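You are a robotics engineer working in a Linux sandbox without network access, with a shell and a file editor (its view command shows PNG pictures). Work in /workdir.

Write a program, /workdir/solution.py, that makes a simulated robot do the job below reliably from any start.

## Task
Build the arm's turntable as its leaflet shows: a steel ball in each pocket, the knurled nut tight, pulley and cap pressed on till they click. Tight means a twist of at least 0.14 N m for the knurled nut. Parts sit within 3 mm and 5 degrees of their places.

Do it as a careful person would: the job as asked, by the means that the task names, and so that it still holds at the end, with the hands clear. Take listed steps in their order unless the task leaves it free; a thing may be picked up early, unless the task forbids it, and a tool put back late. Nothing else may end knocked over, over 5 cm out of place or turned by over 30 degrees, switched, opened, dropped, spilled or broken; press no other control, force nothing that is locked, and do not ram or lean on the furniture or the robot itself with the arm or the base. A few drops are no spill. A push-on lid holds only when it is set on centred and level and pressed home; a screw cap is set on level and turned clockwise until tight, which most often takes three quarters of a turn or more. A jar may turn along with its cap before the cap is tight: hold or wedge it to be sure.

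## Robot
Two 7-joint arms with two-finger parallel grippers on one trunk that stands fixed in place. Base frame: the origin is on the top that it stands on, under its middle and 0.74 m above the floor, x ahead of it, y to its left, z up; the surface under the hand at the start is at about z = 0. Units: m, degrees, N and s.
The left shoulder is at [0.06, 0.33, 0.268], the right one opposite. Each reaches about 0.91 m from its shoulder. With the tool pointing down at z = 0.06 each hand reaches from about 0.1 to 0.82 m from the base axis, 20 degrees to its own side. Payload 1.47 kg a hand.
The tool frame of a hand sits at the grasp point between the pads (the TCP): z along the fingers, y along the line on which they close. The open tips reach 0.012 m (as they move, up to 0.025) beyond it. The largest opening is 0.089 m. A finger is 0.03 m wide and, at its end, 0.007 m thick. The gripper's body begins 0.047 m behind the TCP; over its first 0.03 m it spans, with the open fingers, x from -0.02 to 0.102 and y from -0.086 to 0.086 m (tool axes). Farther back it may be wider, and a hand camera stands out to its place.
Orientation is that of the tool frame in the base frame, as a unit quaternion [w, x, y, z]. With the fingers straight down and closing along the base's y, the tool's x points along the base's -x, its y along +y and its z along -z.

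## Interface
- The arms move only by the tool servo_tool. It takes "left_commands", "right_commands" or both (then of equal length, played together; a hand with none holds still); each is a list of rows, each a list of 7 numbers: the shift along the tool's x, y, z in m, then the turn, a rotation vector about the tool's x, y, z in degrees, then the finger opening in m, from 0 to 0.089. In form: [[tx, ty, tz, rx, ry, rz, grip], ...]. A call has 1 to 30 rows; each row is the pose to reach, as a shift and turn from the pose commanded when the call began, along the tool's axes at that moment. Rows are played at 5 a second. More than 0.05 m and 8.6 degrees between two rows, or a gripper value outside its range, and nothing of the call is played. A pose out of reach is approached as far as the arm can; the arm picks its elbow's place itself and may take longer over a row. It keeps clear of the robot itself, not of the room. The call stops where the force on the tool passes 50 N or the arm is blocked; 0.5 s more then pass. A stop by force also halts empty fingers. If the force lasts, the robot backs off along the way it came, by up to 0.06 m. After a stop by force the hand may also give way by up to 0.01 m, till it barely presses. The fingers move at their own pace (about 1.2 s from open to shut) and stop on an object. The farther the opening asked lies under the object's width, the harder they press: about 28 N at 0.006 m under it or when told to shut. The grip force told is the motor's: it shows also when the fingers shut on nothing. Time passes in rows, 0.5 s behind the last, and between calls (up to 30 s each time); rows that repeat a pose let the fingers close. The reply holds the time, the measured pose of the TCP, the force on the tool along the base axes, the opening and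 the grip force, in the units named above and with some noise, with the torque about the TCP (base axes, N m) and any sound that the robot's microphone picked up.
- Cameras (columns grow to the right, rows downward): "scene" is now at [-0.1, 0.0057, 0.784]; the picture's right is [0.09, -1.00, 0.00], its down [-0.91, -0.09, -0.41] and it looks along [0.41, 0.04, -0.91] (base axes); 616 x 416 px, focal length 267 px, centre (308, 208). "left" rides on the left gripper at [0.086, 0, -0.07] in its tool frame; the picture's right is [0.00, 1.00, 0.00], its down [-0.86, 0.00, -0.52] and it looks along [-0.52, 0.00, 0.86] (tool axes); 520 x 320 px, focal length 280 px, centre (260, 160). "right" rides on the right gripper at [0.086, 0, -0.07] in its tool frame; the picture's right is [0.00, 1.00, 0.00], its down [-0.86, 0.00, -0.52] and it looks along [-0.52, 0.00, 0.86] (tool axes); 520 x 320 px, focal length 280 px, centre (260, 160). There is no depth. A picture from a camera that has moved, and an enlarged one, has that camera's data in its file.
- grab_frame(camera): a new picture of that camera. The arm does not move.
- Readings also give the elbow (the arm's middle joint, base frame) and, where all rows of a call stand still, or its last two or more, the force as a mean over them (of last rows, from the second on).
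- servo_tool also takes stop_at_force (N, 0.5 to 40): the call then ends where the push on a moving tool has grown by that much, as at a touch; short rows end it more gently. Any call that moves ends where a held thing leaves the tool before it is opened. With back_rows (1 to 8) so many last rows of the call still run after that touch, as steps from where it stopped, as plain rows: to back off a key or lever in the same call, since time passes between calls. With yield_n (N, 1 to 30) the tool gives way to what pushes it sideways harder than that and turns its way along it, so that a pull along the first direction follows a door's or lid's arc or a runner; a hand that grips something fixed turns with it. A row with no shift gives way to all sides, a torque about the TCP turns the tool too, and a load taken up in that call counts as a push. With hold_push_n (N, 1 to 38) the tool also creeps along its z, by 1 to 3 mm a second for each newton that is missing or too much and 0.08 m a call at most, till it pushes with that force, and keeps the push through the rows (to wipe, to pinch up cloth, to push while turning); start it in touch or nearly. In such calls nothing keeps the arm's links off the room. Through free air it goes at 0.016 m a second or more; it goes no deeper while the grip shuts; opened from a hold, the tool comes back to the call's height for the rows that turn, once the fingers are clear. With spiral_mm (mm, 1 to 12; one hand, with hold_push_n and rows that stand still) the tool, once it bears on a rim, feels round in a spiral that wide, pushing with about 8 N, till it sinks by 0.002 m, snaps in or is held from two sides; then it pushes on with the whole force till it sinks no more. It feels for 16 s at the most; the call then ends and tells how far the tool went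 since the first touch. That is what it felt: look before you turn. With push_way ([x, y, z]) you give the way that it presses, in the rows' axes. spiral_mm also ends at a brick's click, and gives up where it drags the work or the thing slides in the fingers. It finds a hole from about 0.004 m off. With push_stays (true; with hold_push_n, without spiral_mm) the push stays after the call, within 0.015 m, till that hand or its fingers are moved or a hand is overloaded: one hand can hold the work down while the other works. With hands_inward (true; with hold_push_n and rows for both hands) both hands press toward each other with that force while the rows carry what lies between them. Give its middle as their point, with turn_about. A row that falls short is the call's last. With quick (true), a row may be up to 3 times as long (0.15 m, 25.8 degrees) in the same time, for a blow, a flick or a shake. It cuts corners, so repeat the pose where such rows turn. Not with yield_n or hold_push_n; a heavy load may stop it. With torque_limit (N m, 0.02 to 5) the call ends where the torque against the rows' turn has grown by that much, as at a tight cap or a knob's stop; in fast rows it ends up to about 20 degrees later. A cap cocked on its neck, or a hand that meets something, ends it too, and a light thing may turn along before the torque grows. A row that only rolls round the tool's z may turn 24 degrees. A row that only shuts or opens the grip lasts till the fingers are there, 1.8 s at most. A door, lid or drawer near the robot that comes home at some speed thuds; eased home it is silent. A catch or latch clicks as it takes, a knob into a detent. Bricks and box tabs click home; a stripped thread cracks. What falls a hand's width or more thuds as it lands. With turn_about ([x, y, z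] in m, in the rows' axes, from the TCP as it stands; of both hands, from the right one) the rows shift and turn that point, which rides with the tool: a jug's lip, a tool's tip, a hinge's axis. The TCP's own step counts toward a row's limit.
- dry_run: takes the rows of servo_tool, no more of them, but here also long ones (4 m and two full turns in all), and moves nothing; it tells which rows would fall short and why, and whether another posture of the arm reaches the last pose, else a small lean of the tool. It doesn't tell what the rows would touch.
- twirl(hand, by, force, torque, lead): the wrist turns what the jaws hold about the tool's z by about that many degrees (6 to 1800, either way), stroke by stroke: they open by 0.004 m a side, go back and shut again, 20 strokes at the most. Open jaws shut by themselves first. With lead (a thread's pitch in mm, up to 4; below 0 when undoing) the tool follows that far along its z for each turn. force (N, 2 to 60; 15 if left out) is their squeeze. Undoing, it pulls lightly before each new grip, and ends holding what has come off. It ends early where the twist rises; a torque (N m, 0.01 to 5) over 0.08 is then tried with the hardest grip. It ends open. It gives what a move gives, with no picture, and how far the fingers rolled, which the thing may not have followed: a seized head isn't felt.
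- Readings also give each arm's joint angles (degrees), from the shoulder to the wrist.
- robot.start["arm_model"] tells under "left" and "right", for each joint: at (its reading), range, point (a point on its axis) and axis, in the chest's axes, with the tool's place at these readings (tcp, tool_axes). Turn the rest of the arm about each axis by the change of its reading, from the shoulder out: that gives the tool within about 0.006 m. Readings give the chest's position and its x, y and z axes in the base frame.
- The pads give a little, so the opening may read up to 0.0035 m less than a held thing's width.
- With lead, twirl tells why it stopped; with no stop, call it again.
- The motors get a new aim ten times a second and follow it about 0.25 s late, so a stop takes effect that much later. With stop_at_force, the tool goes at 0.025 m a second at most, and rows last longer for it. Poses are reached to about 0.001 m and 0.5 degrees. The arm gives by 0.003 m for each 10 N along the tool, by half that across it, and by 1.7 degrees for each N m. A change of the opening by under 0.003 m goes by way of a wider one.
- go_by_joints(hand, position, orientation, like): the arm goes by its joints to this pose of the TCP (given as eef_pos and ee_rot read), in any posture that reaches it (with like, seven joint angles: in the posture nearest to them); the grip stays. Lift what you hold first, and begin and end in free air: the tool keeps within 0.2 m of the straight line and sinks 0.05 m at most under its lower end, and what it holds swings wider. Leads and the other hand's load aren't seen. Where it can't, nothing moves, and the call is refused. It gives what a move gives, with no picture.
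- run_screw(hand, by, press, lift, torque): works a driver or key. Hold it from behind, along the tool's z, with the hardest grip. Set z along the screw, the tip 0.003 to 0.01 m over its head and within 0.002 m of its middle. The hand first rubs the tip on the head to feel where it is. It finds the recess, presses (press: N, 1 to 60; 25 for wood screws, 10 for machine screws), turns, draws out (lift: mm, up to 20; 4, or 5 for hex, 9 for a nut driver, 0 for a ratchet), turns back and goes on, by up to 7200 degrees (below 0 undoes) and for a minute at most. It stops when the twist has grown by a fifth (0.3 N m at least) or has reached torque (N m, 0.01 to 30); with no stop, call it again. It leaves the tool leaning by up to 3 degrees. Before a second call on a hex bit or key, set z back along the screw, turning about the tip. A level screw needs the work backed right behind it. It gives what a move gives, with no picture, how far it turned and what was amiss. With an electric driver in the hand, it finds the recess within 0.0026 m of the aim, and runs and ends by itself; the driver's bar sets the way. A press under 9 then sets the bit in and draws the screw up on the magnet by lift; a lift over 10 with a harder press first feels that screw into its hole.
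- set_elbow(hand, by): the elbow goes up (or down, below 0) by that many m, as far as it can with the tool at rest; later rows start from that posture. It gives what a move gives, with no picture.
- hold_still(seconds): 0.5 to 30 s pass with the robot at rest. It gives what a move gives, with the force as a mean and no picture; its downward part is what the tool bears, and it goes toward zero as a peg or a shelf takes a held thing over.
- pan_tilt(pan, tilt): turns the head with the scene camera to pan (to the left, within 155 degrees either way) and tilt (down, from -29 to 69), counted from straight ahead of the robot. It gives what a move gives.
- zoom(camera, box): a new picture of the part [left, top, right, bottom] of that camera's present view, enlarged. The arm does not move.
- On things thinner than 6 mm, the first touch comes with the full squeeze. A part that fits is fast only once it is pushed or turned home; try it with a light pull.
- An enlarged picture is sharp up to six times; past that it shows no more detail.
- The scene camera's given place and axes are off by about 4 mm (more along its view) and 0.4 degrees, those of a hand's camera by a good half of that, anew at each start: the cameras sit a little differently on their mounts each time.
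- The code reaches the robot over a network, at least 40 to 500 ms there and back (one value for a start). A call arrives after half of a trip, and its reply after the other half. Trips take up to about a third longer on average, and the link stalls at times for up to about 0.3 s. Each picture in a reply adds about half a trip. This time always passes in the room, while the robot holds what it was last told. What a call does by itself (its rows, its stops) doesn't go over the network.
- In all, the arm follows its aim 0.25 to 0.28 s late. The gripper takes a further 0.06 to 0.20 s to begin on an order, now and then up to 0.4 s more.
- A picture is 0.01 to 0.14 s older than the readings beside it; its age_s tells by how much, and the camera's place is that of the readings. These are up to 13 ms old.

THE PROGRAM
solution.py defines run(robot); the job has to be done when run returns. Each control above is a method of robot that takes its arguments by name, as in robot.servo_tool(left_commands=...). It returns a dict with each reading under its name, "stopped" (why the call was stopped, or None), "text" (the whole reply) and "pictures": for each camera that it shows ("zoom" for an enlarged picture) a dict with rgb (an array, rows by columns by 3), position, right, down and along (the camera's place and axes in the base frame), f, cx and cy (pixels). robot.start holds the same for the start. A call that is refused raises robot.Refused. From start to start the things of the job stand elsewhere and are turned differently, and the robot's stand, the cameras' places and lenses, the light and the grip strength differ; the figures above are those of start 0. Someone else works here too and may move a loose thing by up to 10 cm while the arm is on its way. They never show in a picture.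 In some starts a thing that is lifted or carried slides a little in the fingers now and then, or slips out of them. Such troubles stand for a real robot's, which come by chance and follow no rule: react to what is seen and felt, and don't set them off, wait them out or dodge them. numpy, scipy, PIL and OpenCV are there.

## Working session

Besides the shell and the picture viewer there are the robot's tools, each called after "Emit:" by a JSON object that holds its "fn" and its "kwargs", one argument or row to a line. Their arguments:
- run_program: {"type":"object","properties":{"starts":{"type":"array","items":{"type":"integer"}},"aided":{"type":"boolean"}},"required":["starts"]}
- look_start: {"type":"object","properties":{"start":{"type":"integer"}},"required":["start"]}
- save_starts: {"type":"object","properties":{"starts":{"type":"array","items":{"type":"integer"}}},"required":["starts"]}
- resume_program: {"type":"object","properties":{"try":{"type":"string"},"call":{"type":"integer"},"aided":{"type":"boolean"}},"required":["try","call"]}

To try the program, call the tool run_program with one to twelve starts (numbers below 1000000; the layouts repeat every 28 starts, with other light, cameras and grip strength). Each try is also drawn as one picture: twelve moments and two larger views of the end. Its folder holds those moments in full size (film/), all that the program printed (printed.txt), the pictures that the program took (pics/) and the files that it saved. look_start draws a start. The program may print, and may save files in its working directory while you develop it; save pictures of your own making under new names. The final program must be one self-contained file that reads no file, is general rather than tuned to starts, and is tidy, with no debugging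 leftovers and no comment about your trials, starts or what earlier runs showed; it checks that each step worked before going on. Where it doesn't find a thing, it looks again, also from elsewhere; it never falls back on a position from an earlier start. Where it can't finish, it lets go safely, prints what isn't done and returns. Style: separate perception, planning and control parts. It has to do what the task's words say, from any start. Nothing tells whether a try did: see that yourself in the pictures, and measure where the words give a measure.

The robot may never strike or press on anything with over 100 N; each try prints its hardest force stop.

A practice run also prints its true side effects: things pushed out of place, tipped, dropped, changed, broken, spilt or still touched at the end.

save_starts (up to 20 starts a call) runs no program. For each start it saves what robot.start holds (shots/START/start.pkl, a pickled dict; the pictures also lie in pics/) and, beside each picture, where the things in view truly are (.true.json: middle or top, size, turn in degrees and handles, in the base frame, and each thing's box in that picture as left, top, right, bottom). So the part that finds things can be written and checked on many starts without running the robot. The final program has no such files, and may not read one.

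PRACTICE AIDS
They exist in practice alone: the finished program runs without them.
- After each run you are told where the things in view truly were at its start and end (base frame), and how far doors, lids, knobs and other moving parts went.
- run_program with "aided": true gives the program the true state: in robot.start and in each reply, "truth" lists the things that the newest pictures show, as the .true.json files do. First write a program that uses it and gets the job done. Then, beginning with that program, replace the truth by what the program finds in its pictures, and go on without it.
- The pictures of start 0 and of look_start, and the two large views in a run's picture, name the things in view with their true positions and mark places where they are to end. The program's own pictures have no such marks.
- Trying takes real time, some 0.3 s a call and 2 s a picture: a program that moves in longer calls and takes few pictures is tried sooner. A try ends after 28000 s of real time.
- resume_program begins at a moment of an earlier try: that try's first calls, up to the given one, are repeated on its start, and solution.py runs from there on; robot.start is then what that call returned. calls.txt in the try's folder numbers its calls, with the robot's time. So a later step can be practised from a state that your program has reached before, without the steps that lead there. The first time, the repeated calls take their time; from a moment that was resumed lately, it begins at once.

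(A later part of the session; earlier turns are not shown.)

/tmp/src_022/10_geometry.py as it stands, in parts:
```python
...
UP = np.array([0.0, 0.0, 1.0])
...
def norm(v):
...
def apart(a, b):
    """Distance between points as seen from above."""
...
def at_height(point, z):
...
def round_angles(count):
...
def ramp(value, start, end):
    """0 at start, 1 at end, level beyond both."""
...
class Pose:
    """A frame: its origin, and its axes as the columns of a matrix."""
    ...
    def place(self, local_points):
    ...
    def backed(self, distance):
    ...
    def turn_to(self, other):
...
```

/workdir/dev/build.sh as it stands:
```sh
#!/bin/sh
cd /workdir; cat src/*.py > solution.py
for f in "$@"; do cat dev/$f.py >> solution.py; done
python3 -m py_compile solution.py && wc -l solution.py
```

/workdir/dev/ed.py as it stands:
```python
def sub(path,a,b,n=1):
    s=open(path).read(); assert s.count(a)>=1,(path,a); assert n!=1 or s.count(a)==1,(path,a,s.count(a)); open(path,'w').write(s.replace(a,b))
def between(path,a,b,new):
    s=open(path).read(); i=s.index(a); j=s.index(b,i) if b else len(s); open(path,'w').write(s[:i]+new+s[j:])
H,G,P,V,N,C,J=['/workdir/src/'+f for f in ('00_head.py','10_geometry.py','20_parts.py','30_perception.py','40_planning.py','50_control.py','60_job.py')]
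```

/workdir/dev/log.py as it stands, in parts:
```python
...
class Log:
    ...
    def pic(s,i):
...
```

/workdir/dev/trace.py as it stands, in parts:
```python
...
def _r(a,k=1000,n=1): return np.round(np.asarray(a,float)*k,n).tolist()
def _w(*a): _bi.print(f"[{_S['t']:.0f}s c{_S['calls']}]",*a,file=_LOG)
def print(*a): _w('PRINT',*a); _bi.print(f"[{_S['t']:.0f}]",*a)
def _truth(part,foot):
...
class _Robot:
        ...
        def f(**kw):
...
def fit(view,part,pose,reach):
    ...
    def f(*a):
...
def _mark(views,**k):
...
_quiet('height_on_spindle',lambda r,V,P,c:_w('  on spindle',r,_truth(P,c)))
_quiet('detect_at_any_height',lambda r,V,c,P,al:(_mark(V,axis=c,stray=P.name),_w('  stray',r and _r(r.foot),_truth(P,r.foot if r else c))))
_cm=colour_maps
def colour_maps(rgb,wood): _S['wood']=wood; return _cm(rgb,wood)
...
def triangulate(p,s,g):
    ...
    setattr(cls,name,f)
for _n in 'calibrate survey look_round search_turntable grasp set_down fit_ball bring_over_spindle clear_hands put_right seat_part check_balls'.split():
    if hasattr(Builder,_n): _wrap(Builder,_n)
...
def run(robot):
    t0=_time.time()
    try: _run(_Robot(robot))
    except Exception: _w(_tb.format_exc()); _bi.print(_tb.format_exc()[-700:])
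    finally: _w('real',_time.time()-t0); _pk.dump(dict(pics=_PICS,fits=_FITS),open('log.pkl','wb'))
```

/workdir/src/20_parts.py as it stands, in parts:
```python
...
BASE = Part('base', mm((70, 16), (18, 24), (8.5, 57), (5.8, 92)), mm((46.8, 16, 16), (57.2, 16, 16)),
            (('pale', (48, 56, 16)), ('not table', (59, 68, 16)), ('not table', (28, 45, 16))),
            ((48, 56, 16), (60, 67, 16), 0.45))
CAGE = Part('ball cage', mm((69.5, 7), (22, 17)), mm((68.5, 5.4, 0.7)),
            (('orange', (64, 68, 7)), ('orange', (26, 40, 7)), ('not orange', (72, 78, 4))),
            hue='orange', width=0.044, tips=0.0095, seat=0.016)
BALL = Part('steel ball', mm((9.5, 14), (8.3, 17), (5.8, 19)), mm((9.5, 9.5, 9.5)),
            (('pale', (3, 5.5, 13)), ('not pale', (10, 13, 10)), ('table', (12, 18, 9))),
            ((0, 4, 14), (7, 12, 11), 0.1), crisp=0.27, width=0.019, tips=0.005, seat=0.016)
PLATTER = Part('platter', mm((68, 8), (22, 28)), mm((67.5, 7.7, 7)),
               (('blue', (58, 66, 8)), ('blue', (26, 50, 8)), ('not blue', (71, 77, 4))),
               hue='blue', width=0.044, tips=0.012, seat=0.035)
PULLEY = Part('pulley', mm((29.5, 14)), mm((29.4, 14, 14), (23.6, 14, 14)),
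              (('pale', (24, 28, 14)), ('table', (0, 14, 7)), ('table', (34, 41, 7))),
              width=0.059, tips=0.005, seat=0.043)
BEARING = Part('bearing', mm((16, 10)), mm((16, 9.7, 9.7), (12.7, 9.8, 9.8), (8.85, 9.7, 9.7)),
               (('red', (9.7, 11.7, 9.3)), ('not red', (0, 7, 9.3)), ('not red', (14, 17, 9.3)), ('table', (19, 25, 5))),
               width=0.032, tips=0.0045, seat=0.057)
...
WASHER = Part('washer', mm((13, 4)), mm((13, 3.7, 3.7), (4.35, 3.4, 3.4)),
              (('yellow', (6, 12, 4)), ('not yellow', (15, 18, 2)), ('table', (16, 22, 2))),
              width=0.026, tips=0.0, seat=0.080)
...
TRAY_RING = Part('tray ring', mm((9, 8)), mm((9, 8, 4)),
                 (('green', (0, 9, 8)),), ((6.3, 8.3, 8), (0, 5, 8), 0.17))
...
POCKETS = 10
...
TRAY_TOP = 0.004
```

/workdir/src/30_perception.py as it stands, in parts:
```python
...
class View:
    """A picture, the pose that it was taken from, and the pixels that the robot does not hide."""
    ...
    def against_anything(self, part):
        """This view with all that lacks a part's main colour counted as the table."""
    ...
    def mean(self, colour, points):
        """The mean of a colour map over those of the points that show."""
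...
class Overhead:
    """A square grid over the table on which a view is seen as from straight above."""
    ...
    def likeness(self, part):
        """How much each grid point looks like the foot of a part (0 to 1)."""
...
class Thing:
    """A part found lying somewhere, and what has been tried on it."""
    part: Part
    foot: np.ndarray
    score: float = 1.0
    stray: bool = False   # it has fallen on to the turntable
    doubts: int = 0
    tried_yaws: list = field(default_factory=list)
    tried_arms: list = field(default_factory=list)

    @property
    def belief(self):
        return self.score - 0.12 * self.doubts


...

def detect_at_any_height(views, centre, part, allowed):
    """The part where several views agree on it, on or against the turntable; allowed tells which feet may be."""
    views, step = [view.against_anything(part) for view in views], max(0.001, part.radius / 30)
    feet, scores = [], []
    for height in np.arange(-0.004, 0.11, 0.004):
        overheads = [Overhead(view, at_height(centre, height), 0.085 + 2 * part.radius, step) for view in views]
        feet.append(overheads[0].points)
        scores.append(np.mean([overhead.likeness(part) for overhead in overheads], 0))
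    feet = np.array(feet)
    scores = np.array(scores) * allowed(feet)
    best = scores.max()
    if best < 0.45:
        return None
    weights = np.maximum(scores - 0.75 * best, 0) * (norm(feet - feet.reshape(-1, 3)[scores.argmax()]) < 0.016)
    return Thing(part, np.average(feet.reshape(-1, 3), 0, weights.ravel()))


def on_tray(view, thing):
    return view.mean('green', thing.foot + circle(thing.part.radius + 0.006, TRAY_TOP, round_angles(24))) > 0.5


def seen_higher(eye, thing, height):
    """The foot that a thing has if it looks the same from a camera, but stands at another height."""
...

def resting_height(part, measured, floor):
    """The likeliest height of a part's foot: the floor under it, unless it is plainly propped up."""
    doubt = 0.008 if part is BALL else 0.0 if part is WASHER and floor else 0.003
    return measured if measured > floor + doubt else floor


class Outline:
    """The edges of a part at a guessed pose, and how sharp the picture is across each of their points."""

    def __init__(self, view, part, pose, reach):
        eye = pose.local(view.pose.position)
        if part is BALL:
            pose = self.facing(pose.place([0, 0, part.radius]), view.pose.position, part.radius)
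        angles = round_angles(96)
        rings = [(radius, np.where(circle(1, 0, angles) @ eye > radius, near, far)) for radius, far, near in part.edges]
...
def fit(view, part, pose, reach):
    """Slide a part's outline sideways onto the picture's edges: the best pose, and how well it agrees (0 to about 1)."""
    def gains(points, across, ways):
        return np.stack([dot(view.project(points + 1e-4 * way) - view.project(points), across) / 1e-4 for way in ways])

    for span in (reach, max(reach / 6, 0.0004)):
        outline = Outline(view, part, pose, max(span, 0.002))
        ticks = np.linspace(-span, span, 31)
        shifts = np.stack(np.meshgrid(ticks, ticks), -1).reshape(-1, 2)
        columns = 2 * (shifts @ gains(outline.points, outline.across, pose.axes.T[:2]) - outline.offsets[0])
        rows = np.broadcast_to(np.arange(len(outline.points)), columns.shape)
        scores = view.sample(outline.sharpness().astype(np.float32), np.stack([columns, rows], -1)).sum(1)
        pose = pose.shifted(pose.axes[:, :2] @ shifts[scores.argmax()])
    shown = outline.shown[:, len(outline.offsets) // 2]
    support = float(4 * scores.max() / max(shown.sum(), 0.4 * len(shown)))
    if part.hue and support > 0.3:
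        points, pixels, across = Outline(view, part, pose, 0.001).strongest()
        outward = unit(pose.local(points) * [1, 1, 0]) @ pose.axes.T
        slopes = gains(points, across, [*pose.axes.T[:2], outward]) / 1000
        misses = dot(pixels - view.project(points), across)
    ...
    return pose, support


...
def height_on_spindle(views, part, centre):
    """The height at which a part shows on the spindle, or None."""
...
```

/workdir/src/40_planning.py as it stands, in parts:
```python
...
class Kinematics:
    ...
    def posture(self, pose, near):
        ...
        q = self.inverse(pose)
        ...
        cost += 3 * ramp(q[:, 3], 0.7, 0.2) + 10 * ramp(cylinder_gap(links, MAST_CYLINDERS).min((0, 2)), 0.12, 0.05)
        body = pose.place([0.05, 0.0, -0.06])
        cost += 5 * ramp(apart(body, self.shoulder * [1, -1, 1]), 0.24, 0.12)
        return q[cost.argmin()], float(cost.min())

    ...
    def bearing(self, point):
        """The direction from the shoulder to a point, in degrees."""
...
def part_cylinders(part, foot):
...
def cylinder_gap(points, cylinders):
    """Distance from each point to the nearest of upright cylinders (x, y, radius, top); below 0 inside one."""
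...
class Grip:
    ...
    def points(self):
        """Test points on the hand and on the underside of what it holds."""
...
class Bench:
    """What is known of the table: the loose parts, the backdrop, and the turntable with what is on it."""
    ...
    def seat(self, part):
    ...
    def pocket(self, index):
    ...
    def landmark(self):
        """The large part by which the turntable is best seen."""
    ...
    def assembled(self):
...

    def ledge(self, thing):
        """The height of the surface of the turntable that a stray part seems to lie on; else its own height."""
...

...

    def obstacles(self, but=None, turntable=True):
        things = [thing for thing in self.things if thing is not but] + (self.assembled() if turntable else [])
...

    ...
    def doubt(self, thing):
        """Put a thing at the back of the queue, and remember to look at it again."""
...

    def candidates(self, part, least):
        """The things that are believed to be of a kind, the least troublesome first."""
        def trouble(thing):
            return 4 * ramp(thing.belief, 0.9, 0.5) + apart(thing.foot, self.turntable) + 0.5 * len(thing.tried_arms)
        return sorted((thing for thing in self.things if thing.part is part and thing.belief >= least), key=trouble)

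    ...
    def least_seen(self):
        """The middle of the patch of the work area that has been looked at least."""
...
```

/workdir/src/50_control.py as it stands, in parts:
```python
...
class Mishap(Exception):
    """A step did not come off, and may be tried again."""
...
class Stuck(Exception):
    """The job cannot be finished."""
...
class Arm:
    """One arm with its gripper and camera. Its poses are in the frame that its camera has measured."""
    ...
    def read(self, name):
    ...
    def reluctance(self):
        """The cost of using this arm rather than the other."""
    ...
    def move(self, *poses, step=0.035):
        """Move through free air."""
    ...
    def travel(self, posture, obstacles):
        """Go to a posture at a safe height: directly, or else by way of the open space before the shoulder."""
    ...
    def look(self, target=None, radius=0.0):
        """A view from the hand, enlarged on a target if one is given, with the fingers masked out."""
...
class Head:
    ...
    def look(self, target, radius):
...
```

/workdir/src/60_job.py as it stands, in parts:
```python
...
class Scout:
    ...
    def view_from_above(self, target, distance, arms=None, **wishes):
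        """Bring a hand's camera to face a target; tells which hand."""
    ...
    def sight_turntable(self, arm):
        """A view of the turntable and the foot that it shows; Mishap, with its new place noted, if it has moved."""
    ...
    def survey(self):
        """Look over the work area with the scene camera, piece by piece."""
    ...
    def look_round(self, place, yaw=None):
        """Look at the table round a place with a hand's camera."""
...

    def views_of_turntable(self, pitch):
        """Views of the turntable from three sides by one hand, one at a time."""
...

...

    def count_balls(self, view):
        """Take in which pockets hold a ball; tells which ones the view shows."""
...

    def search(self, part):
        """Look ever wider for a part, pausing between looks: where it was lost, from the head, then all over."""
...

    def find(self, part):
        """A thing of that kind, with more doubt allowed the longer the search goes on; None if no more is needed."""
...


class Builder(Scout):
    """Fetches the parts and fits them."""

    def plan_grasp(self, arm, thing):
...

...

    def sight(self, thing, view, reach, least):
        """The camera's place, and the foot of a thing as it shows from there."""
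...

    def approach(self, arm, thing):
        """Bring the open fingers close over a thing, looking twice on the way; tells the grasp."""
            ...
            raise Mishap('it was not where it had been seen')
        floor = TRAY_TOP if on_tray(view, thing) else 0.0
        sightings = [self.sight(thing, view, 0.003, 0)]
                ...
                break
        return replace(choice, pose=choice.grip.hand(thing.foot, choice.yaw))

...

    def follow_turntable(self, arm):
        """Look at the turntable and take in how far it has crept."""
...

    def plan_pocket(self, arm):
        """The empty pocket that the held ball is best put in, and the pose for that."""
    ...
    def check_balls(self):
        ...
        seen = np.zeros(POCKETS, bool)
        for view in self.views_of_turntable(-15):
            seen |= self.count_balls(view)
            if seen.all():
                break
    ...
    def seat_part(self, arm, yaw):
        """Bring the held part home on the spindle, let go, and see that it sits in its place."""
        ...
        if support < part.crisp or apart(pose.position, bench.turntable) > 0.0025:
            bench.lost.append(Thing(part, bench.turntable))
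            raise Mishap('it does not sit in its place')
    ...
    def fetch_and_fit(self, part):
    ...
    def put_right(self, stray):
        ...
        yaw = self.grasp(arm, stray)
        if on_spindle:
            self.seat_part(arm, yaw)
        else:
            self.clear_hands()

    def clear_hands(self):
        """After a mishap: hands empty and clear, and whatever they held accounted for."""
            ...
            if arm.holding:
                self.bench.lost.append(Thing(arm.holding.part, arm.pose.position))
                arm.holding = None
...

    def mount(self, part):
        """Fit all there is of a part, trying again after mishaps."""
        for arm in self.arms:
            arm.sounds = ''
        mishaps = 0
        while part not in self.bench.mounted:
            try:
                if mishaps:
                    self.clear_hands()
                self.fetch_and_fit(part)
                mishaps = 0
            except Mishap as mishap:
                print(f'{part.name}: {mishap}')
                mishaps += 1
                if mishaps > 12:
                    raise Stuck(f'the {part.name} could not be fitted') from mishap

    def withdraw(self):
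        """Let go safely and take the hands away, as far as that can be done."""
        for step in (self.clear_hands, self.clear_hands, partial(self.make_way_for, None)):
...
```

View /workdir/m.png

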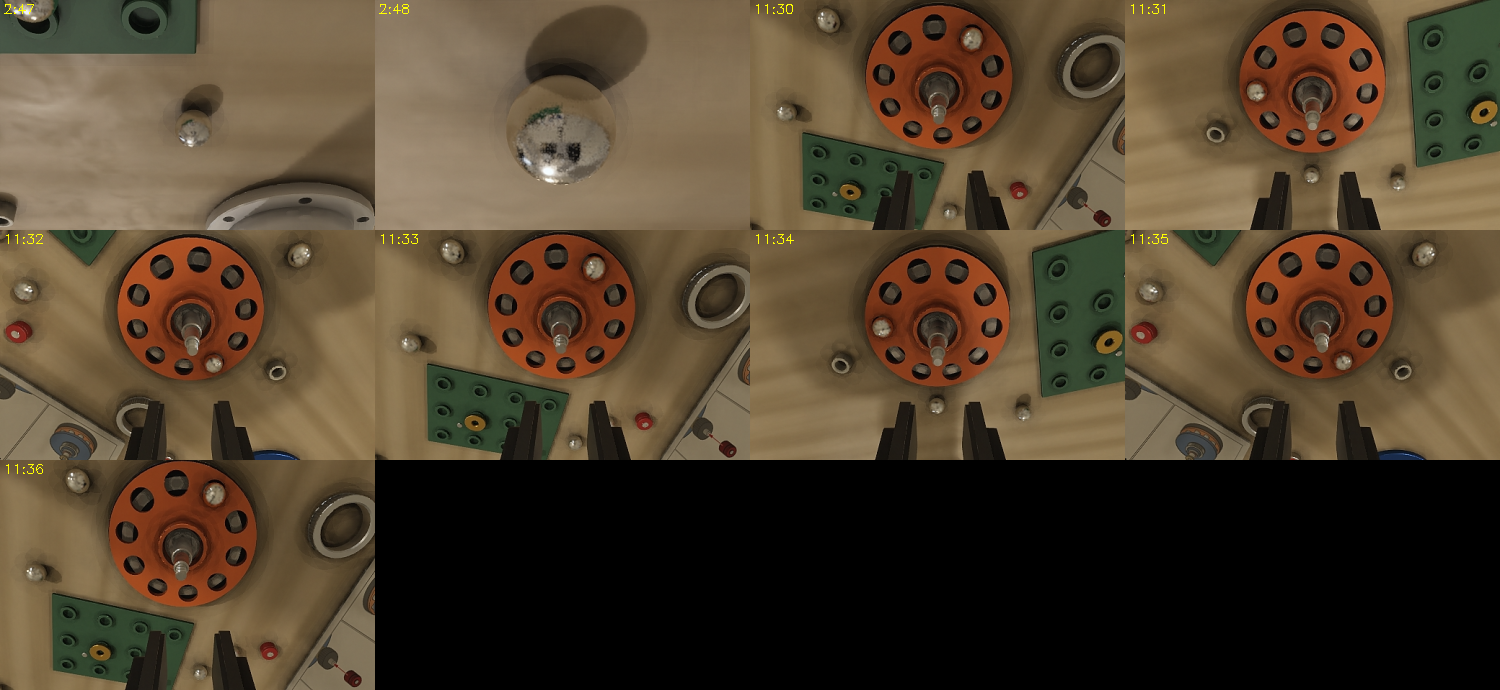

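```bash
cd /workdir; python3 - <<'EOF'
import sys; sys.path.insert(0,'dev')
from ed import *
between(V,'def detect_at_any_height(','def on_tray(','''def detect_at_any_height(views, centre, part):
    """The places near a centre, at whatever height, where several views agree on a part; the likeliest first."""
    views, step = [view.against_anything(part) for view in views], max(0.001, part.radius / 25)
    heights, scores = np.arange(-0.008, 0.11, 0.004), []
    for height in heights:
        overheads = [Overhead(view, at_height(centre, height), 0.09 + 2 * part.radius, step) for view in views]
        scores.append(np.mean([overhead.likeness(part) for overhead in overheads], 0))
    scores, things = ndimage.gaussian_filter(np.array(scores), 0.7), []
    peaks = (scores >= ndimage.maximum_filter(scores, (9, 13, 13))) & (scores > 0.45)
    for peak in np.argwhere(peaks):
        low, high = np.maximum(peak - (4, 6, 6), 0), peak + (5, 7, 7)
        around = scores[tuple(map(slice, low, high))]
        level, row, column = low + ndimage.center_of_mass(np.maximum(around - 0.75 * scores[tuple(peak)], 0))
        foot = at_height(overheads[0].points[0, 0], heights[0]) + (step * row, step * column, 0.004 * level)
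        things.append(Thing(part, foot, float(scores[tuple(peak)])))
    return sorted(things, key=lambda thing: -thing.score)


''')
sub(V,"round_angles(24))) > 0.5\n\n\ndef seen_higher","round_angles(24))) > 0.4\n\n\ndef seen_higher")
between(V,'def resting_height(','class Outline','''def height_on_tray(part, measured):
    """The likeliest height of a part's foot on the tray: only the washer lies anyhow across its rings."""
    if part is WASHER:
        return float(np.clip(measured, TRAY_TOP, TRAY_RING.height))
    return TRAY_RING.height if measured > TRAY_RING.height and part is not BALL else TRAY_TOP


''')
sub(V,"    for span in (reach, max(reach / 6, 0.0004)):\n","    for span in (reach, reach / 2, max(reach / 8, 0.0004)):\n")
sub(V,"    stray: bool = False   # it has fallen on to the turntable\n","    stray: bool = False   # it has fallen, and may lie on other things\n")
sub(N,'''        body = pose.place([0.05, 0.0, -0.06])
        cost += 5 * ramp(apart(body, self.shoulder * [1, -1, 1]), 0.24, 0.12)
''','''        gripper = pose.place([[0.0, 0.0, 0.0], [0.05, 0.0, -0.06], [0.0, 0.0, -0.2]])
        cost += 6 * ramp(apart(gripper, self.shoulder * [1, -1, 1]).min(), 0.23, 0.17)
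''')
between(N,'    def ledge(self','    def obstacles(self','''    def settle(self, thing):
        """A part seen at a rough height, set on the surface that it seems to lie on; None if it cannot be there."""
        part, foot = thing.part, thing.foot
        others = self.assembled() + [other for other in self.things if other.belief > 0.8 and not other.stray]
        solid = np.array([cylinder for other in others for cylinder in part_cylinders(other.part, other.foot)
                          if part.radius < 0.02 or other.part.radius > cylinder[2] > 0.06 or cylinder[2] > 0.06])
        if cylinder_gap(foot + part.height / 2 * UP, solid) < 0.25 * part.height:
            return None
        if part is BALL and (apart(foot, self.turntable) < 0.028 or foot[2] > 0.035
                             or min(apart(foot, self.pocket(index)) for index in range(POCKETS)) < 0.009):
            return None
        tops = np.append(0.0, solid[apart(solid, foot) < solid[:, 2] + part.radius, 3])
        nearest = tops[abs(tops - foot[2]).argmin()]
        height = nearest if abs(nearest - foot[2]) < 0.004 or len(tops) == 1 else foot[2]
        return Thing(part, at_height(foot, height), stray=height > 0)

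'''.replace("if part.radius < 0.02 or other.part.radius > cylinder[2] > 0.06 or cylinder[2] > 0.06])","if part.radius < 0.02 or cylinder[2] > 0.06])"))
sub(N,"apart(thing.foot, self.turntable) + 0.5 * len(thing.tried_arms)","apart(thing.foot, self.turntable) + 0.5 * len(thing.tried_arms) - thing.stray")
between(J,'    def views_of_turntable(self','    def count_balls(self','''    def circle_round(self, place, pitch):
        """Face a place from three sides with one hand's camera, pausing at each."""
        arm = min(self.arms, key=lambda arm: apart(arm.kinematics.shoulder, place) + 0.2 * arm.reluctance())
        for turn in (180, 60, 300):
            with suppress(Mishap):
                self.view_from_above(place, 0.24, [arm], wished_yaw=arm.kinematics.bearing(place) + turn, wished_pitch=pitch)
                yield arm

    def follow_turntable(self, arm):
        """Look at the turntable and take in how far it has crept."""
        view, foot = self.sight_turntable(arm)
        exact = self.bench.landmark() is BASE or apart(foot, self.bench.turntable) > 0.0012
        self.bench.turntable = at_height(foot if exact else (foot + self.bench.turntable) / 2, 0)
        return view

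    def look_for_stray(self, part, place):
        """Look for a part that may have fallen on to the turntable or on to other things."""
        bench, middle, views = self.bench, at_height(place, 0.03), []
        tried = [yaw for thing in bench.things if thing.stray for yaw in thing.tried_yaws]
        bench.things = [thing for thing in bench.things if not thing.stray]
        at_turntable = apart(place, bench.turntable) < 0.01
        for arm in self.circle_round(middle, 0):
            if at_turntable and part is BALL:
                self.count_balls(self.follow_turntable(arm))
            views.append(arm.look(middle, 0.1 + part.radius))
        if len(views) < 2:
            return
        height = height_on_spindle(views, part, bench.turntable) if at_turntable and part is not BALL else None
        if height is not None:
            found = [Thing(part, at_height(bench.turntable, height), stray=True)]
        else:
            found = [thing for thing in map(bench.settle, detect_at_any_height(views, middle, part)) if thing]
        bench.things += [replace(thing, tried_yaws=tried) for thing in found[:1]]

''')
between(J,'    def search(self','    def find(self','''    def track_down(self, fallen):
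        bench, part, before = self.bench, fallen.part, list(self.bench.things)
        self.look_round(fallen.foot)
        found = any(thing not in before for thing in bench.candidates(part, 0.9))
        if apart(fallen.foot, bench.turntable) < 0.11 + part.radius and (part is BALL or not found):
            self.look_for_stray(part, bench.turntable)
            found = any(thing not in before for thing in bench.candidates(part, 0.9))
        if not found and apart(fallen.foot, bench.turntable) > 0.08:
            self.look_for_stray(part, fallen.foot)

    def search(self, part):
        """Look ever wider for a part, pausing between looks: where it was lost, from the head, then all over."""
        bench = self.bench
        while fallen := bench.next_lead(part, stray=True):
            self.track_down(fallen)
        yield
        for yaw in (None, 90, 270):
            while missed := bench.next_lead(part, stray=False):
                yield self.look_round(missed.foot, yaw)
            yield self.survey()
            for doubtful in bench.candidates(part, 0.0)[:3]:
                yield self.look_round(doubtful.foot, yaw)
            for _ in range(8):
                yield self.look_round(bench.least_seen(), yaw)
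            if any(thing.part is part for thing in bench.taken):
                yield self.look_for_stray(part, bench.turntable)

''')
sub(N,'''    def candidates(self''','''    def next_lead(self, part, stray):
        """Take the latest thing of a kind off the list of those to be looked for."""
        lead = next((thing for thing in reversed(self.lost) if thing.part is part and thing.stray == stray), None)
        self.lost = [thing for thing in self.lost if thing is not lead]
        return lead

    def candidates(self''')
s=open(J).read(); i=s.index('    def follow_turntable',s.index('class Builder')); j=s.index('    def plan_pocket'); open(J,'w').write(s[:i]+s[j:])
sub(J,'''        for view in self.views_of_turntable(-15):
            seen |= self.count_balls(view)
''','''        for arm in self.circle_round(self.bench.seat(CAGE), -15):
            seen |= self.count_balls(self.follow_turntable(arm))
''')
sub(J,"bench.lost.append(Thing(part, bench.turntable))","bench.lost.append(Thing(part, bench.turntable, stray=True))")
sub(J,"Thing(arm.holding.part, arm.pose.position))","Thing(arm.holding.part, arm.pose.position, stray=True))")
sub(J,'''        if on_spindle:
            self.seat_part(arm, yaw)
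        else:
            self.clear_hands()
''','''        if not on_spindle:
            raise Mishap('it has to be laid flat and gripped afresh')
        self.seat_part(arm, yaw)
''')
between(J,'    def sight(self','    def approach(self','')
between(J,"        floor = TRAY_TOP if on_tray","        return replace(choice, pose=choice.grip",'''        tray = on_tray(view, thing)
        pose, support = fit(view, part, Pose(thing.foot), 0.006)
        thing.foot = pose.position if support > part.crisp else thing.foot
        sightings = [(view.pose.position, thing.foot)]
        for _ in range(3):
            choice = self.plan_grasp(arm, thing)
            if choice is None or choice.crowding > 1.1 + 0.2 * len(thing.tried_arms):
                raise Mishap('the fingers have no room round it')
            if arm.pose.turn_to(choice.pose) > 3:
                arm.travel(choice.posture, bench.obstacles())
            arm.move(choice.pose.backed(0.04))
            view, planned = arm.look(thing.foot, part.radius + 0.012), thing.foot
            pose, support = fit(view, part, Pose(planned), 0.007)
            if support < part.crisp:
                bench.doubt(thing)
                raise Mishap('its outline does not show where it should')
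            thing.foot = pose.position
            sightings.append((view.pose.position, pose.position))
            height = height_on_tray(part, triangulate(part, sightings, planned)[2]) if tray else 0.0
            thing.foot = seen_higher(view.pose.position, thing, height)
            if norm(thing.foot - planned) < 0.0025:
                break
''')
between(J,'    def mount(self','    def withdraw(self','''    def mount(self, part):
        """Fit all there is of a part, trying again after mishaps."""
        for arm in self.arms:
            arm.sounds = ''
        in_trouble = False
        for _ in range(4 * POCKETS if part is BALL else 14):
            try:
                if in_trouble:
                    self.clear_hands()
                self.fetch_and_fit(part)
                in_trouble = False
            except Mishap as mishap:
                print(f'{part.name}: {mishap}')
                in_trouble = True
            if part in self.bench.mounted:
                return
        raise Stuck(f'the {part.name} could not be fitted')

''')
s=open('dev/trace.py').read()
s=s.replace('search_turntable','look_for_stray')
s=s.replace("lambda r,V,c,P,al:(_mark(V,axis=c,stray=P.name),_w('  stray',r and _r(r.foot),_truth(P,r.foot if r else c)))","lambda r,V,c,P:_w('  stray',[(_r(t.foot,n=0),round(t.score,2)) for t in r if P is not BALL or t.foot[2]>0.019][:4],_truth(P,r[0].foot if r else c))")
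s=s.replace("_cm=colour_maps","""_look=Arm.look
def _lk(s,*a):
    v=_look(s,*a); _mark([v]); _PICS[-1]['wood']=s.wood; return v
Arm.look=_lk
_cm=colour_maps""")
s=s.replace("    finally: _w('real',_time.time()-t0);","    finally: import resource; _w('real',_time.time()-t0,'cpu',_time.process_time(),'MB',resource.getrusage(0).ru_maxrss/1e3);")
open('dev/trace.py','w').write(s)
EOF
dev/build.sh trace; cat > /tmp/t.py <<'EOF'
import sys,time,resource,json; sys.path.insert(0,'dev')
from log import *
L=Log('022_start10'); v=L.view(77)
b=Bench(np.array([.314,-.408,0])); b.mounted=[BASE,CAGE,BALL,PLATTER,PULLEY]; b.pockets=round_angles(10); b.filled[:]=True
v=View(L.pic(77),L.pics[77]['wood']); v.pose=Pose(*L.pics[77]['view'])
for P in (BEARING,PLATTER):
    t=time.time(); F=detect_at_any_height([v]*3,b.turntable,P); print([(f.foot*1000,f.score) for f in F][:3],'MB',resource.getrusage(0).ru_maxrss/1e3,time.time()-t)
print(b.settle(Thing(BEARING,np.array([.271,-.386,.045]))))
EOF
python3 /tmp/t.py
```

```text
1825 solution.py
[(array([ 270.86, -384.98,   43.63]), 0.9888383150100708)] MB 190.504 10.410540580749512
[(array([ 314.06, -406.2 ,   36.88]), 0.9083656072616577)] MB 190.504 3.871018171310425
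Thing(part=Part(name='bearing', body=array([[0.02, 0.01]]), edges=array([[0.02, 0.01, 0.01],
       [0.01, 0.01, 0.01],
       [0.01, 0.01, 0.01]]), patches=(('red', (9.7, 11.7, 9.3)), ('not red', (0, 7, 9.3)), ('not red', (14, 17, 9.3)), ('table', (19, 25, 5))), contrast=(), hue='', crisp=0.45, width=0.032, tips=0.0045, seat=0.057), foot=array([ 0.27, -0.39,  0.04]), score=1.0, stray=np.True_, doubts=0, tried_yaws=[], tried_arms=[])
```

```bash
cd /workdir && ls && wc -l src/*.py && free -m
```

```text
__pycache__
dev
m.png
m2.png
mont.py
pics
runs
shots
solution.py
src
start0
   16 src/00_head.py
  110 src/10_geometry.py
   69 src/20_parts.py
  357 src/30_perception.py
  436 src/40_planning.py
  216 src/50_control.py
  530 src/60_job.py
 1734 total
               total        used        free      shared  buff/cache   available
Mem:            3987         306        3564          13         337        3680
Swap:              0           0           0
```

```bash
cd /workdir && cat src/00_head.py src/10_geometry.py src/20_parts.py
```

```text
"""Build the turntable of the leaflet: cage, ten balls, platter, pulley, bearing, spacer, washer, nut, cap.

Sections: geometry, the parts, perception, planning, control, the job. Lengths are in metres.
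"""
from contextlib import suppress
from copy import copy
from dataclasses import dataclass, field, replace
from functools import partial
from heapq import heappop, heappush
from itertools import product

import cv2
import numpy as np
from scipy import ndimage
from scipy.optimize import least_squares
from scipy.spatial.transform import Rotation


# ---------------------------------------------------------------- geometry

UP = np.array([0.0, 0.0, 1.0])


def rotation(axis, angle):
    """Rotation matrices about unit axes (..., 3) by angles (...) in radians."""
    axis, angle = np.asarray(axis, float), np.asarray(angle, float)
    x, y, z = np.moveaxis(axis, -1, 0)
    o = np.zeros_like(x)
    k = np.stack([np.stack([o, -z, y], -1), np.stack([z, o, -x], -1), np.stack([-y, x, o], -1)], -2)
    return np.eye(3) + np.sin(angle)[..., None, None] * k + (1 - np.cos(angle))[..., None, None] * (k @ k)


def from_rotvec(vector):
    return Rotation.from_rotvec(vector).as_matrix()


def to_rotvec(matrix):
    return Rotation.from_matrix(matrix).as_rotvec()


def norm(v):
    return np.linalg.norm(v, axis=-1)


def unit(v):
    v = np.asarray(v, float)
    return v / np.maximum(norm(v), 1e-12)[..., None]


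def dot(a, b):
    return np.sum(a * b, -1)


def turned(matrix, v):
    return np.sum(matrix * np.asarray(v)[..., None, :], -1)


def angle_about(axis, a, b):
    """The turn about an axis that brings direction a round to direction b."""
    return np.arctan2(dot(axis, np.cross(a, b)), dot(a, b) - dot(axis, a) * dot(axis, b))


def apart(a, b):
    """Distance between points as seen from above."""
    return norm(np.asarray(a)[..., :2] - np.asarray(b)[..., :2])


def at_height(point, z):
    return np.array([point[0], point[1], z])


def circle(radius, z, angles):
    return np.stack(np.broadcast_arrays(radius * np.cos(angles), radius * np.sin(angles), z), -1)


def round_angles(count):
    return np.arange(count) * 2 * np.pi / count


def ramp(value, start, end):
    """0 at start, 1 at end, level beyond both."""
    return np.clip((value - start) / (end - start), 0, 1)


@dataclass(frozen=True, eq=False)
class Pose:
    """A frame: its origin, and its axes as the columns of a matrix."""
    position: np.ndarray
    axes: np.ndarray = field(default_factory=lambda: np.eye(3))

    def __matmul__(self, inner):
        return Pose(self.place(inner.position), self.axes @ inner.axes)

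    def inverse(self):
        return Pose(-self.position @ self.axes, self.axes.T)

    def place(self, local_points):
        return np.asarray(local_points) @ self.axes.T + self.position

    def local(self, points):
        return (np.asarray(points) - self.position) @ self.axes

    def shifted(self, shift):
        return Pose(self.position + shift, self.axes)

    def raised(self, height):
        return self.shifted(height * UP)

    def backed(self, distance):
        return self.shifted(-distance * self.axes[:, 2])

    def toward(self, other, share):
        turn = to_rotvec(self.axes.T @ other.axes)
        return Pose(self.position + share * (other.position - self.position), self.axes @ from_rotvec(share * turn))

    def turn_to(self, other):
        return np.degrees(norm(to_rotvec(self.axes.T @ other.axes)))


def hand_axes(yaw, pitch=0.0):
    """Tool axes with the fingers down, the camera facing along yaw, and the fingers pitched that way (degrees)."""
    return Rotation.from_euler('ZY', [yaw, -pitch], degrees=True).as_matrix() @ np.diag([-1.0, 1.0, -1.0])


def yaw_and_pitch(axes):
    return np.degrees(np.arctan2(-axes[0, 1], axes[1, 1])), np.degrees(np.arcsin(-axes[2, 0]))


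# ---------------------------------------------------------------- the parts

def mm(*rows):
    return np.array(rows) / 1000


@dataclass(frozen=True, eq=False)
class Part:
    """A round part; heights count from its foot. A ring is (inner radius, outer radius, height) in mm."""
    name: str
    body: np.ndarray      # rows of radius, top: the cylinders that enclose it
    edges: np.ndarray     # rows of radius, height at the far side, height at the near side: its outline
    patches: tuple        # its look from above: pairs of a colour and a ring
    contrast: tuple = ()  # a ring, another ring, and by how much the first is lighter (log ratio)
    hue: str = ''         # a colour that alone marks its outline
    crisp: float = 0.45   # how well its outline fits at least, where it really is
    width: float = 0.0    # between the fingers
    tips: float = 0.0     # height of the fingertips that grip it
    seat: float = 0.0     # height of its foot on the finished turntable

    @property
    def radius(self):
        return self.body[0, 0]

    @property
    def height(self):
        return self.body[-1, 1]


BASE = Part('base', mm((70, 16), (18, 24), (8.5, 57), (5.8, 92)), mm((46.8, 16, 16), (57.2, 16, 16)),
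            (('pale', (48, 56, 16)), ('not table', (59, 68, 16)), ('not table', (28, 45, 16))),
            ((48, 56, 16), (60, 67, 16), 0.45))
CAGE = Part('ball cage', mm((69.5, 7), (22, 17)), mm((68.5, 5.4, 0.7)),
            (('orange', (64, 68, 7)), ('orange', (26, 40, 7)), ('not orange', (72, 78, 4))),
            hue='orange', width=0.044, tips=0.0095, seat=0.016)
BALL = Part('steel ball', mm((9.5, 14), (8.3, 17), (5.8, 19)), mm((9.5, 9.5, 9.5)),
            (('pale', (3, 5.5, 13)), ('not pale', (10, 13, 10)), ('table', (12, 18, 9))),
            ((0, 4, 14), (7, 12, 11), 0.1), crisp=0.27, width=0.019, tips=0.005, seat=0.016)
PLATTER = Part('platter', mm((68, 8), (22, 28)), mm((67.5, 7.7, 7)),
               (('blue', (58, 66, 8)), ('blue', (26, 50, 8)), ('not blue', (71, 77, 4))),
               hue='blue', width=0.044, tips=0.012, seat=0.035)
PULLEY = Part('pulley', mm((29.5, 14)), mm((29.4, 14, 14), (23.6, 14, 14)),
              (('pale', (24, 28, 14)), ('table', (0, 14, 7)), ('table', (34, 41, 7))),
              width=0.059, tips=0.005, seat=0.043)
BEARING = Part('bearing', mm((16, 10)), mm((16, 9.7, 9.7), (12.7, 9.8, 9.8), (8.85, 9.7, 9.7)),
               (('red', (9.7, 11.7, 9.3)), ('not red', (0, 7, 9.3)), ('not red', (14, 17, 9.3)), ('table', (19, 25, 5))),
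               width=0.032, tips=0.0045, seat=0.057)
SPACER = Part('spacer', mm((9.5, 13)), mm((9.5, 12.5, 0.5), (6.15, 12, 12)),
              (('pale', (7, 9, 13)), ('table', (13, 19, 7))), ((7, 9, 13), (2.5, 5, 13), 0.35),
              width=0.019, tips=0.005, seat=0.067)
WASHER = Part('washer', mm((13, 4)), mm((13, 3.7, 3.7), (4.35, 3.4, 3.4)),
              (('yellow', (6, 12, 4)), ('not yellow', (15, 18, 2)), ('table', (16, 22, 2))),
              width=0.026, tips=0.0, seat=0.080)
NUT = Part('knurled nut', mm((17, 14), (5, 22)), mm((16.5, 13.7, 2.6), (5, 21.1, 21.1)),
           (('dark', (10, 16, 14)), ('table', (22, 28, 7))), ((0, 3, 22), (10, 16, 14), 0.5),
           width=0.034, tips=0.005, seat=0.0845)
CAP = Part('encoder cap', mm((10, 14)), mm((9.85, 12.6, 0.6), (4, 13.8, 13.8)),
           (('red', (5.5, 9, 14)), ('not red', (14, 18, 7)), ('table', (14, 20, 7))),
           width=0.020, tips=0.005, seat=0.0985)
TRAY_RING = Part('tray ring', mm((9, 8)), mm((9, 8, 4)),
                 (('green', (0, 9, 8)),), ((6.3, 8.3, 8), (0, 5, 8), 0.17))
ORDER = (CAGE, BALL, PLATTER, PULLEY, BEARING, SPACER, WASHER, NUT, CAP)

POCKETS = 10
POCKET_CIRCLE = 0.052
THREAD_PITCH_MM = 1.25
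TRAY_TOP = 0.004
```

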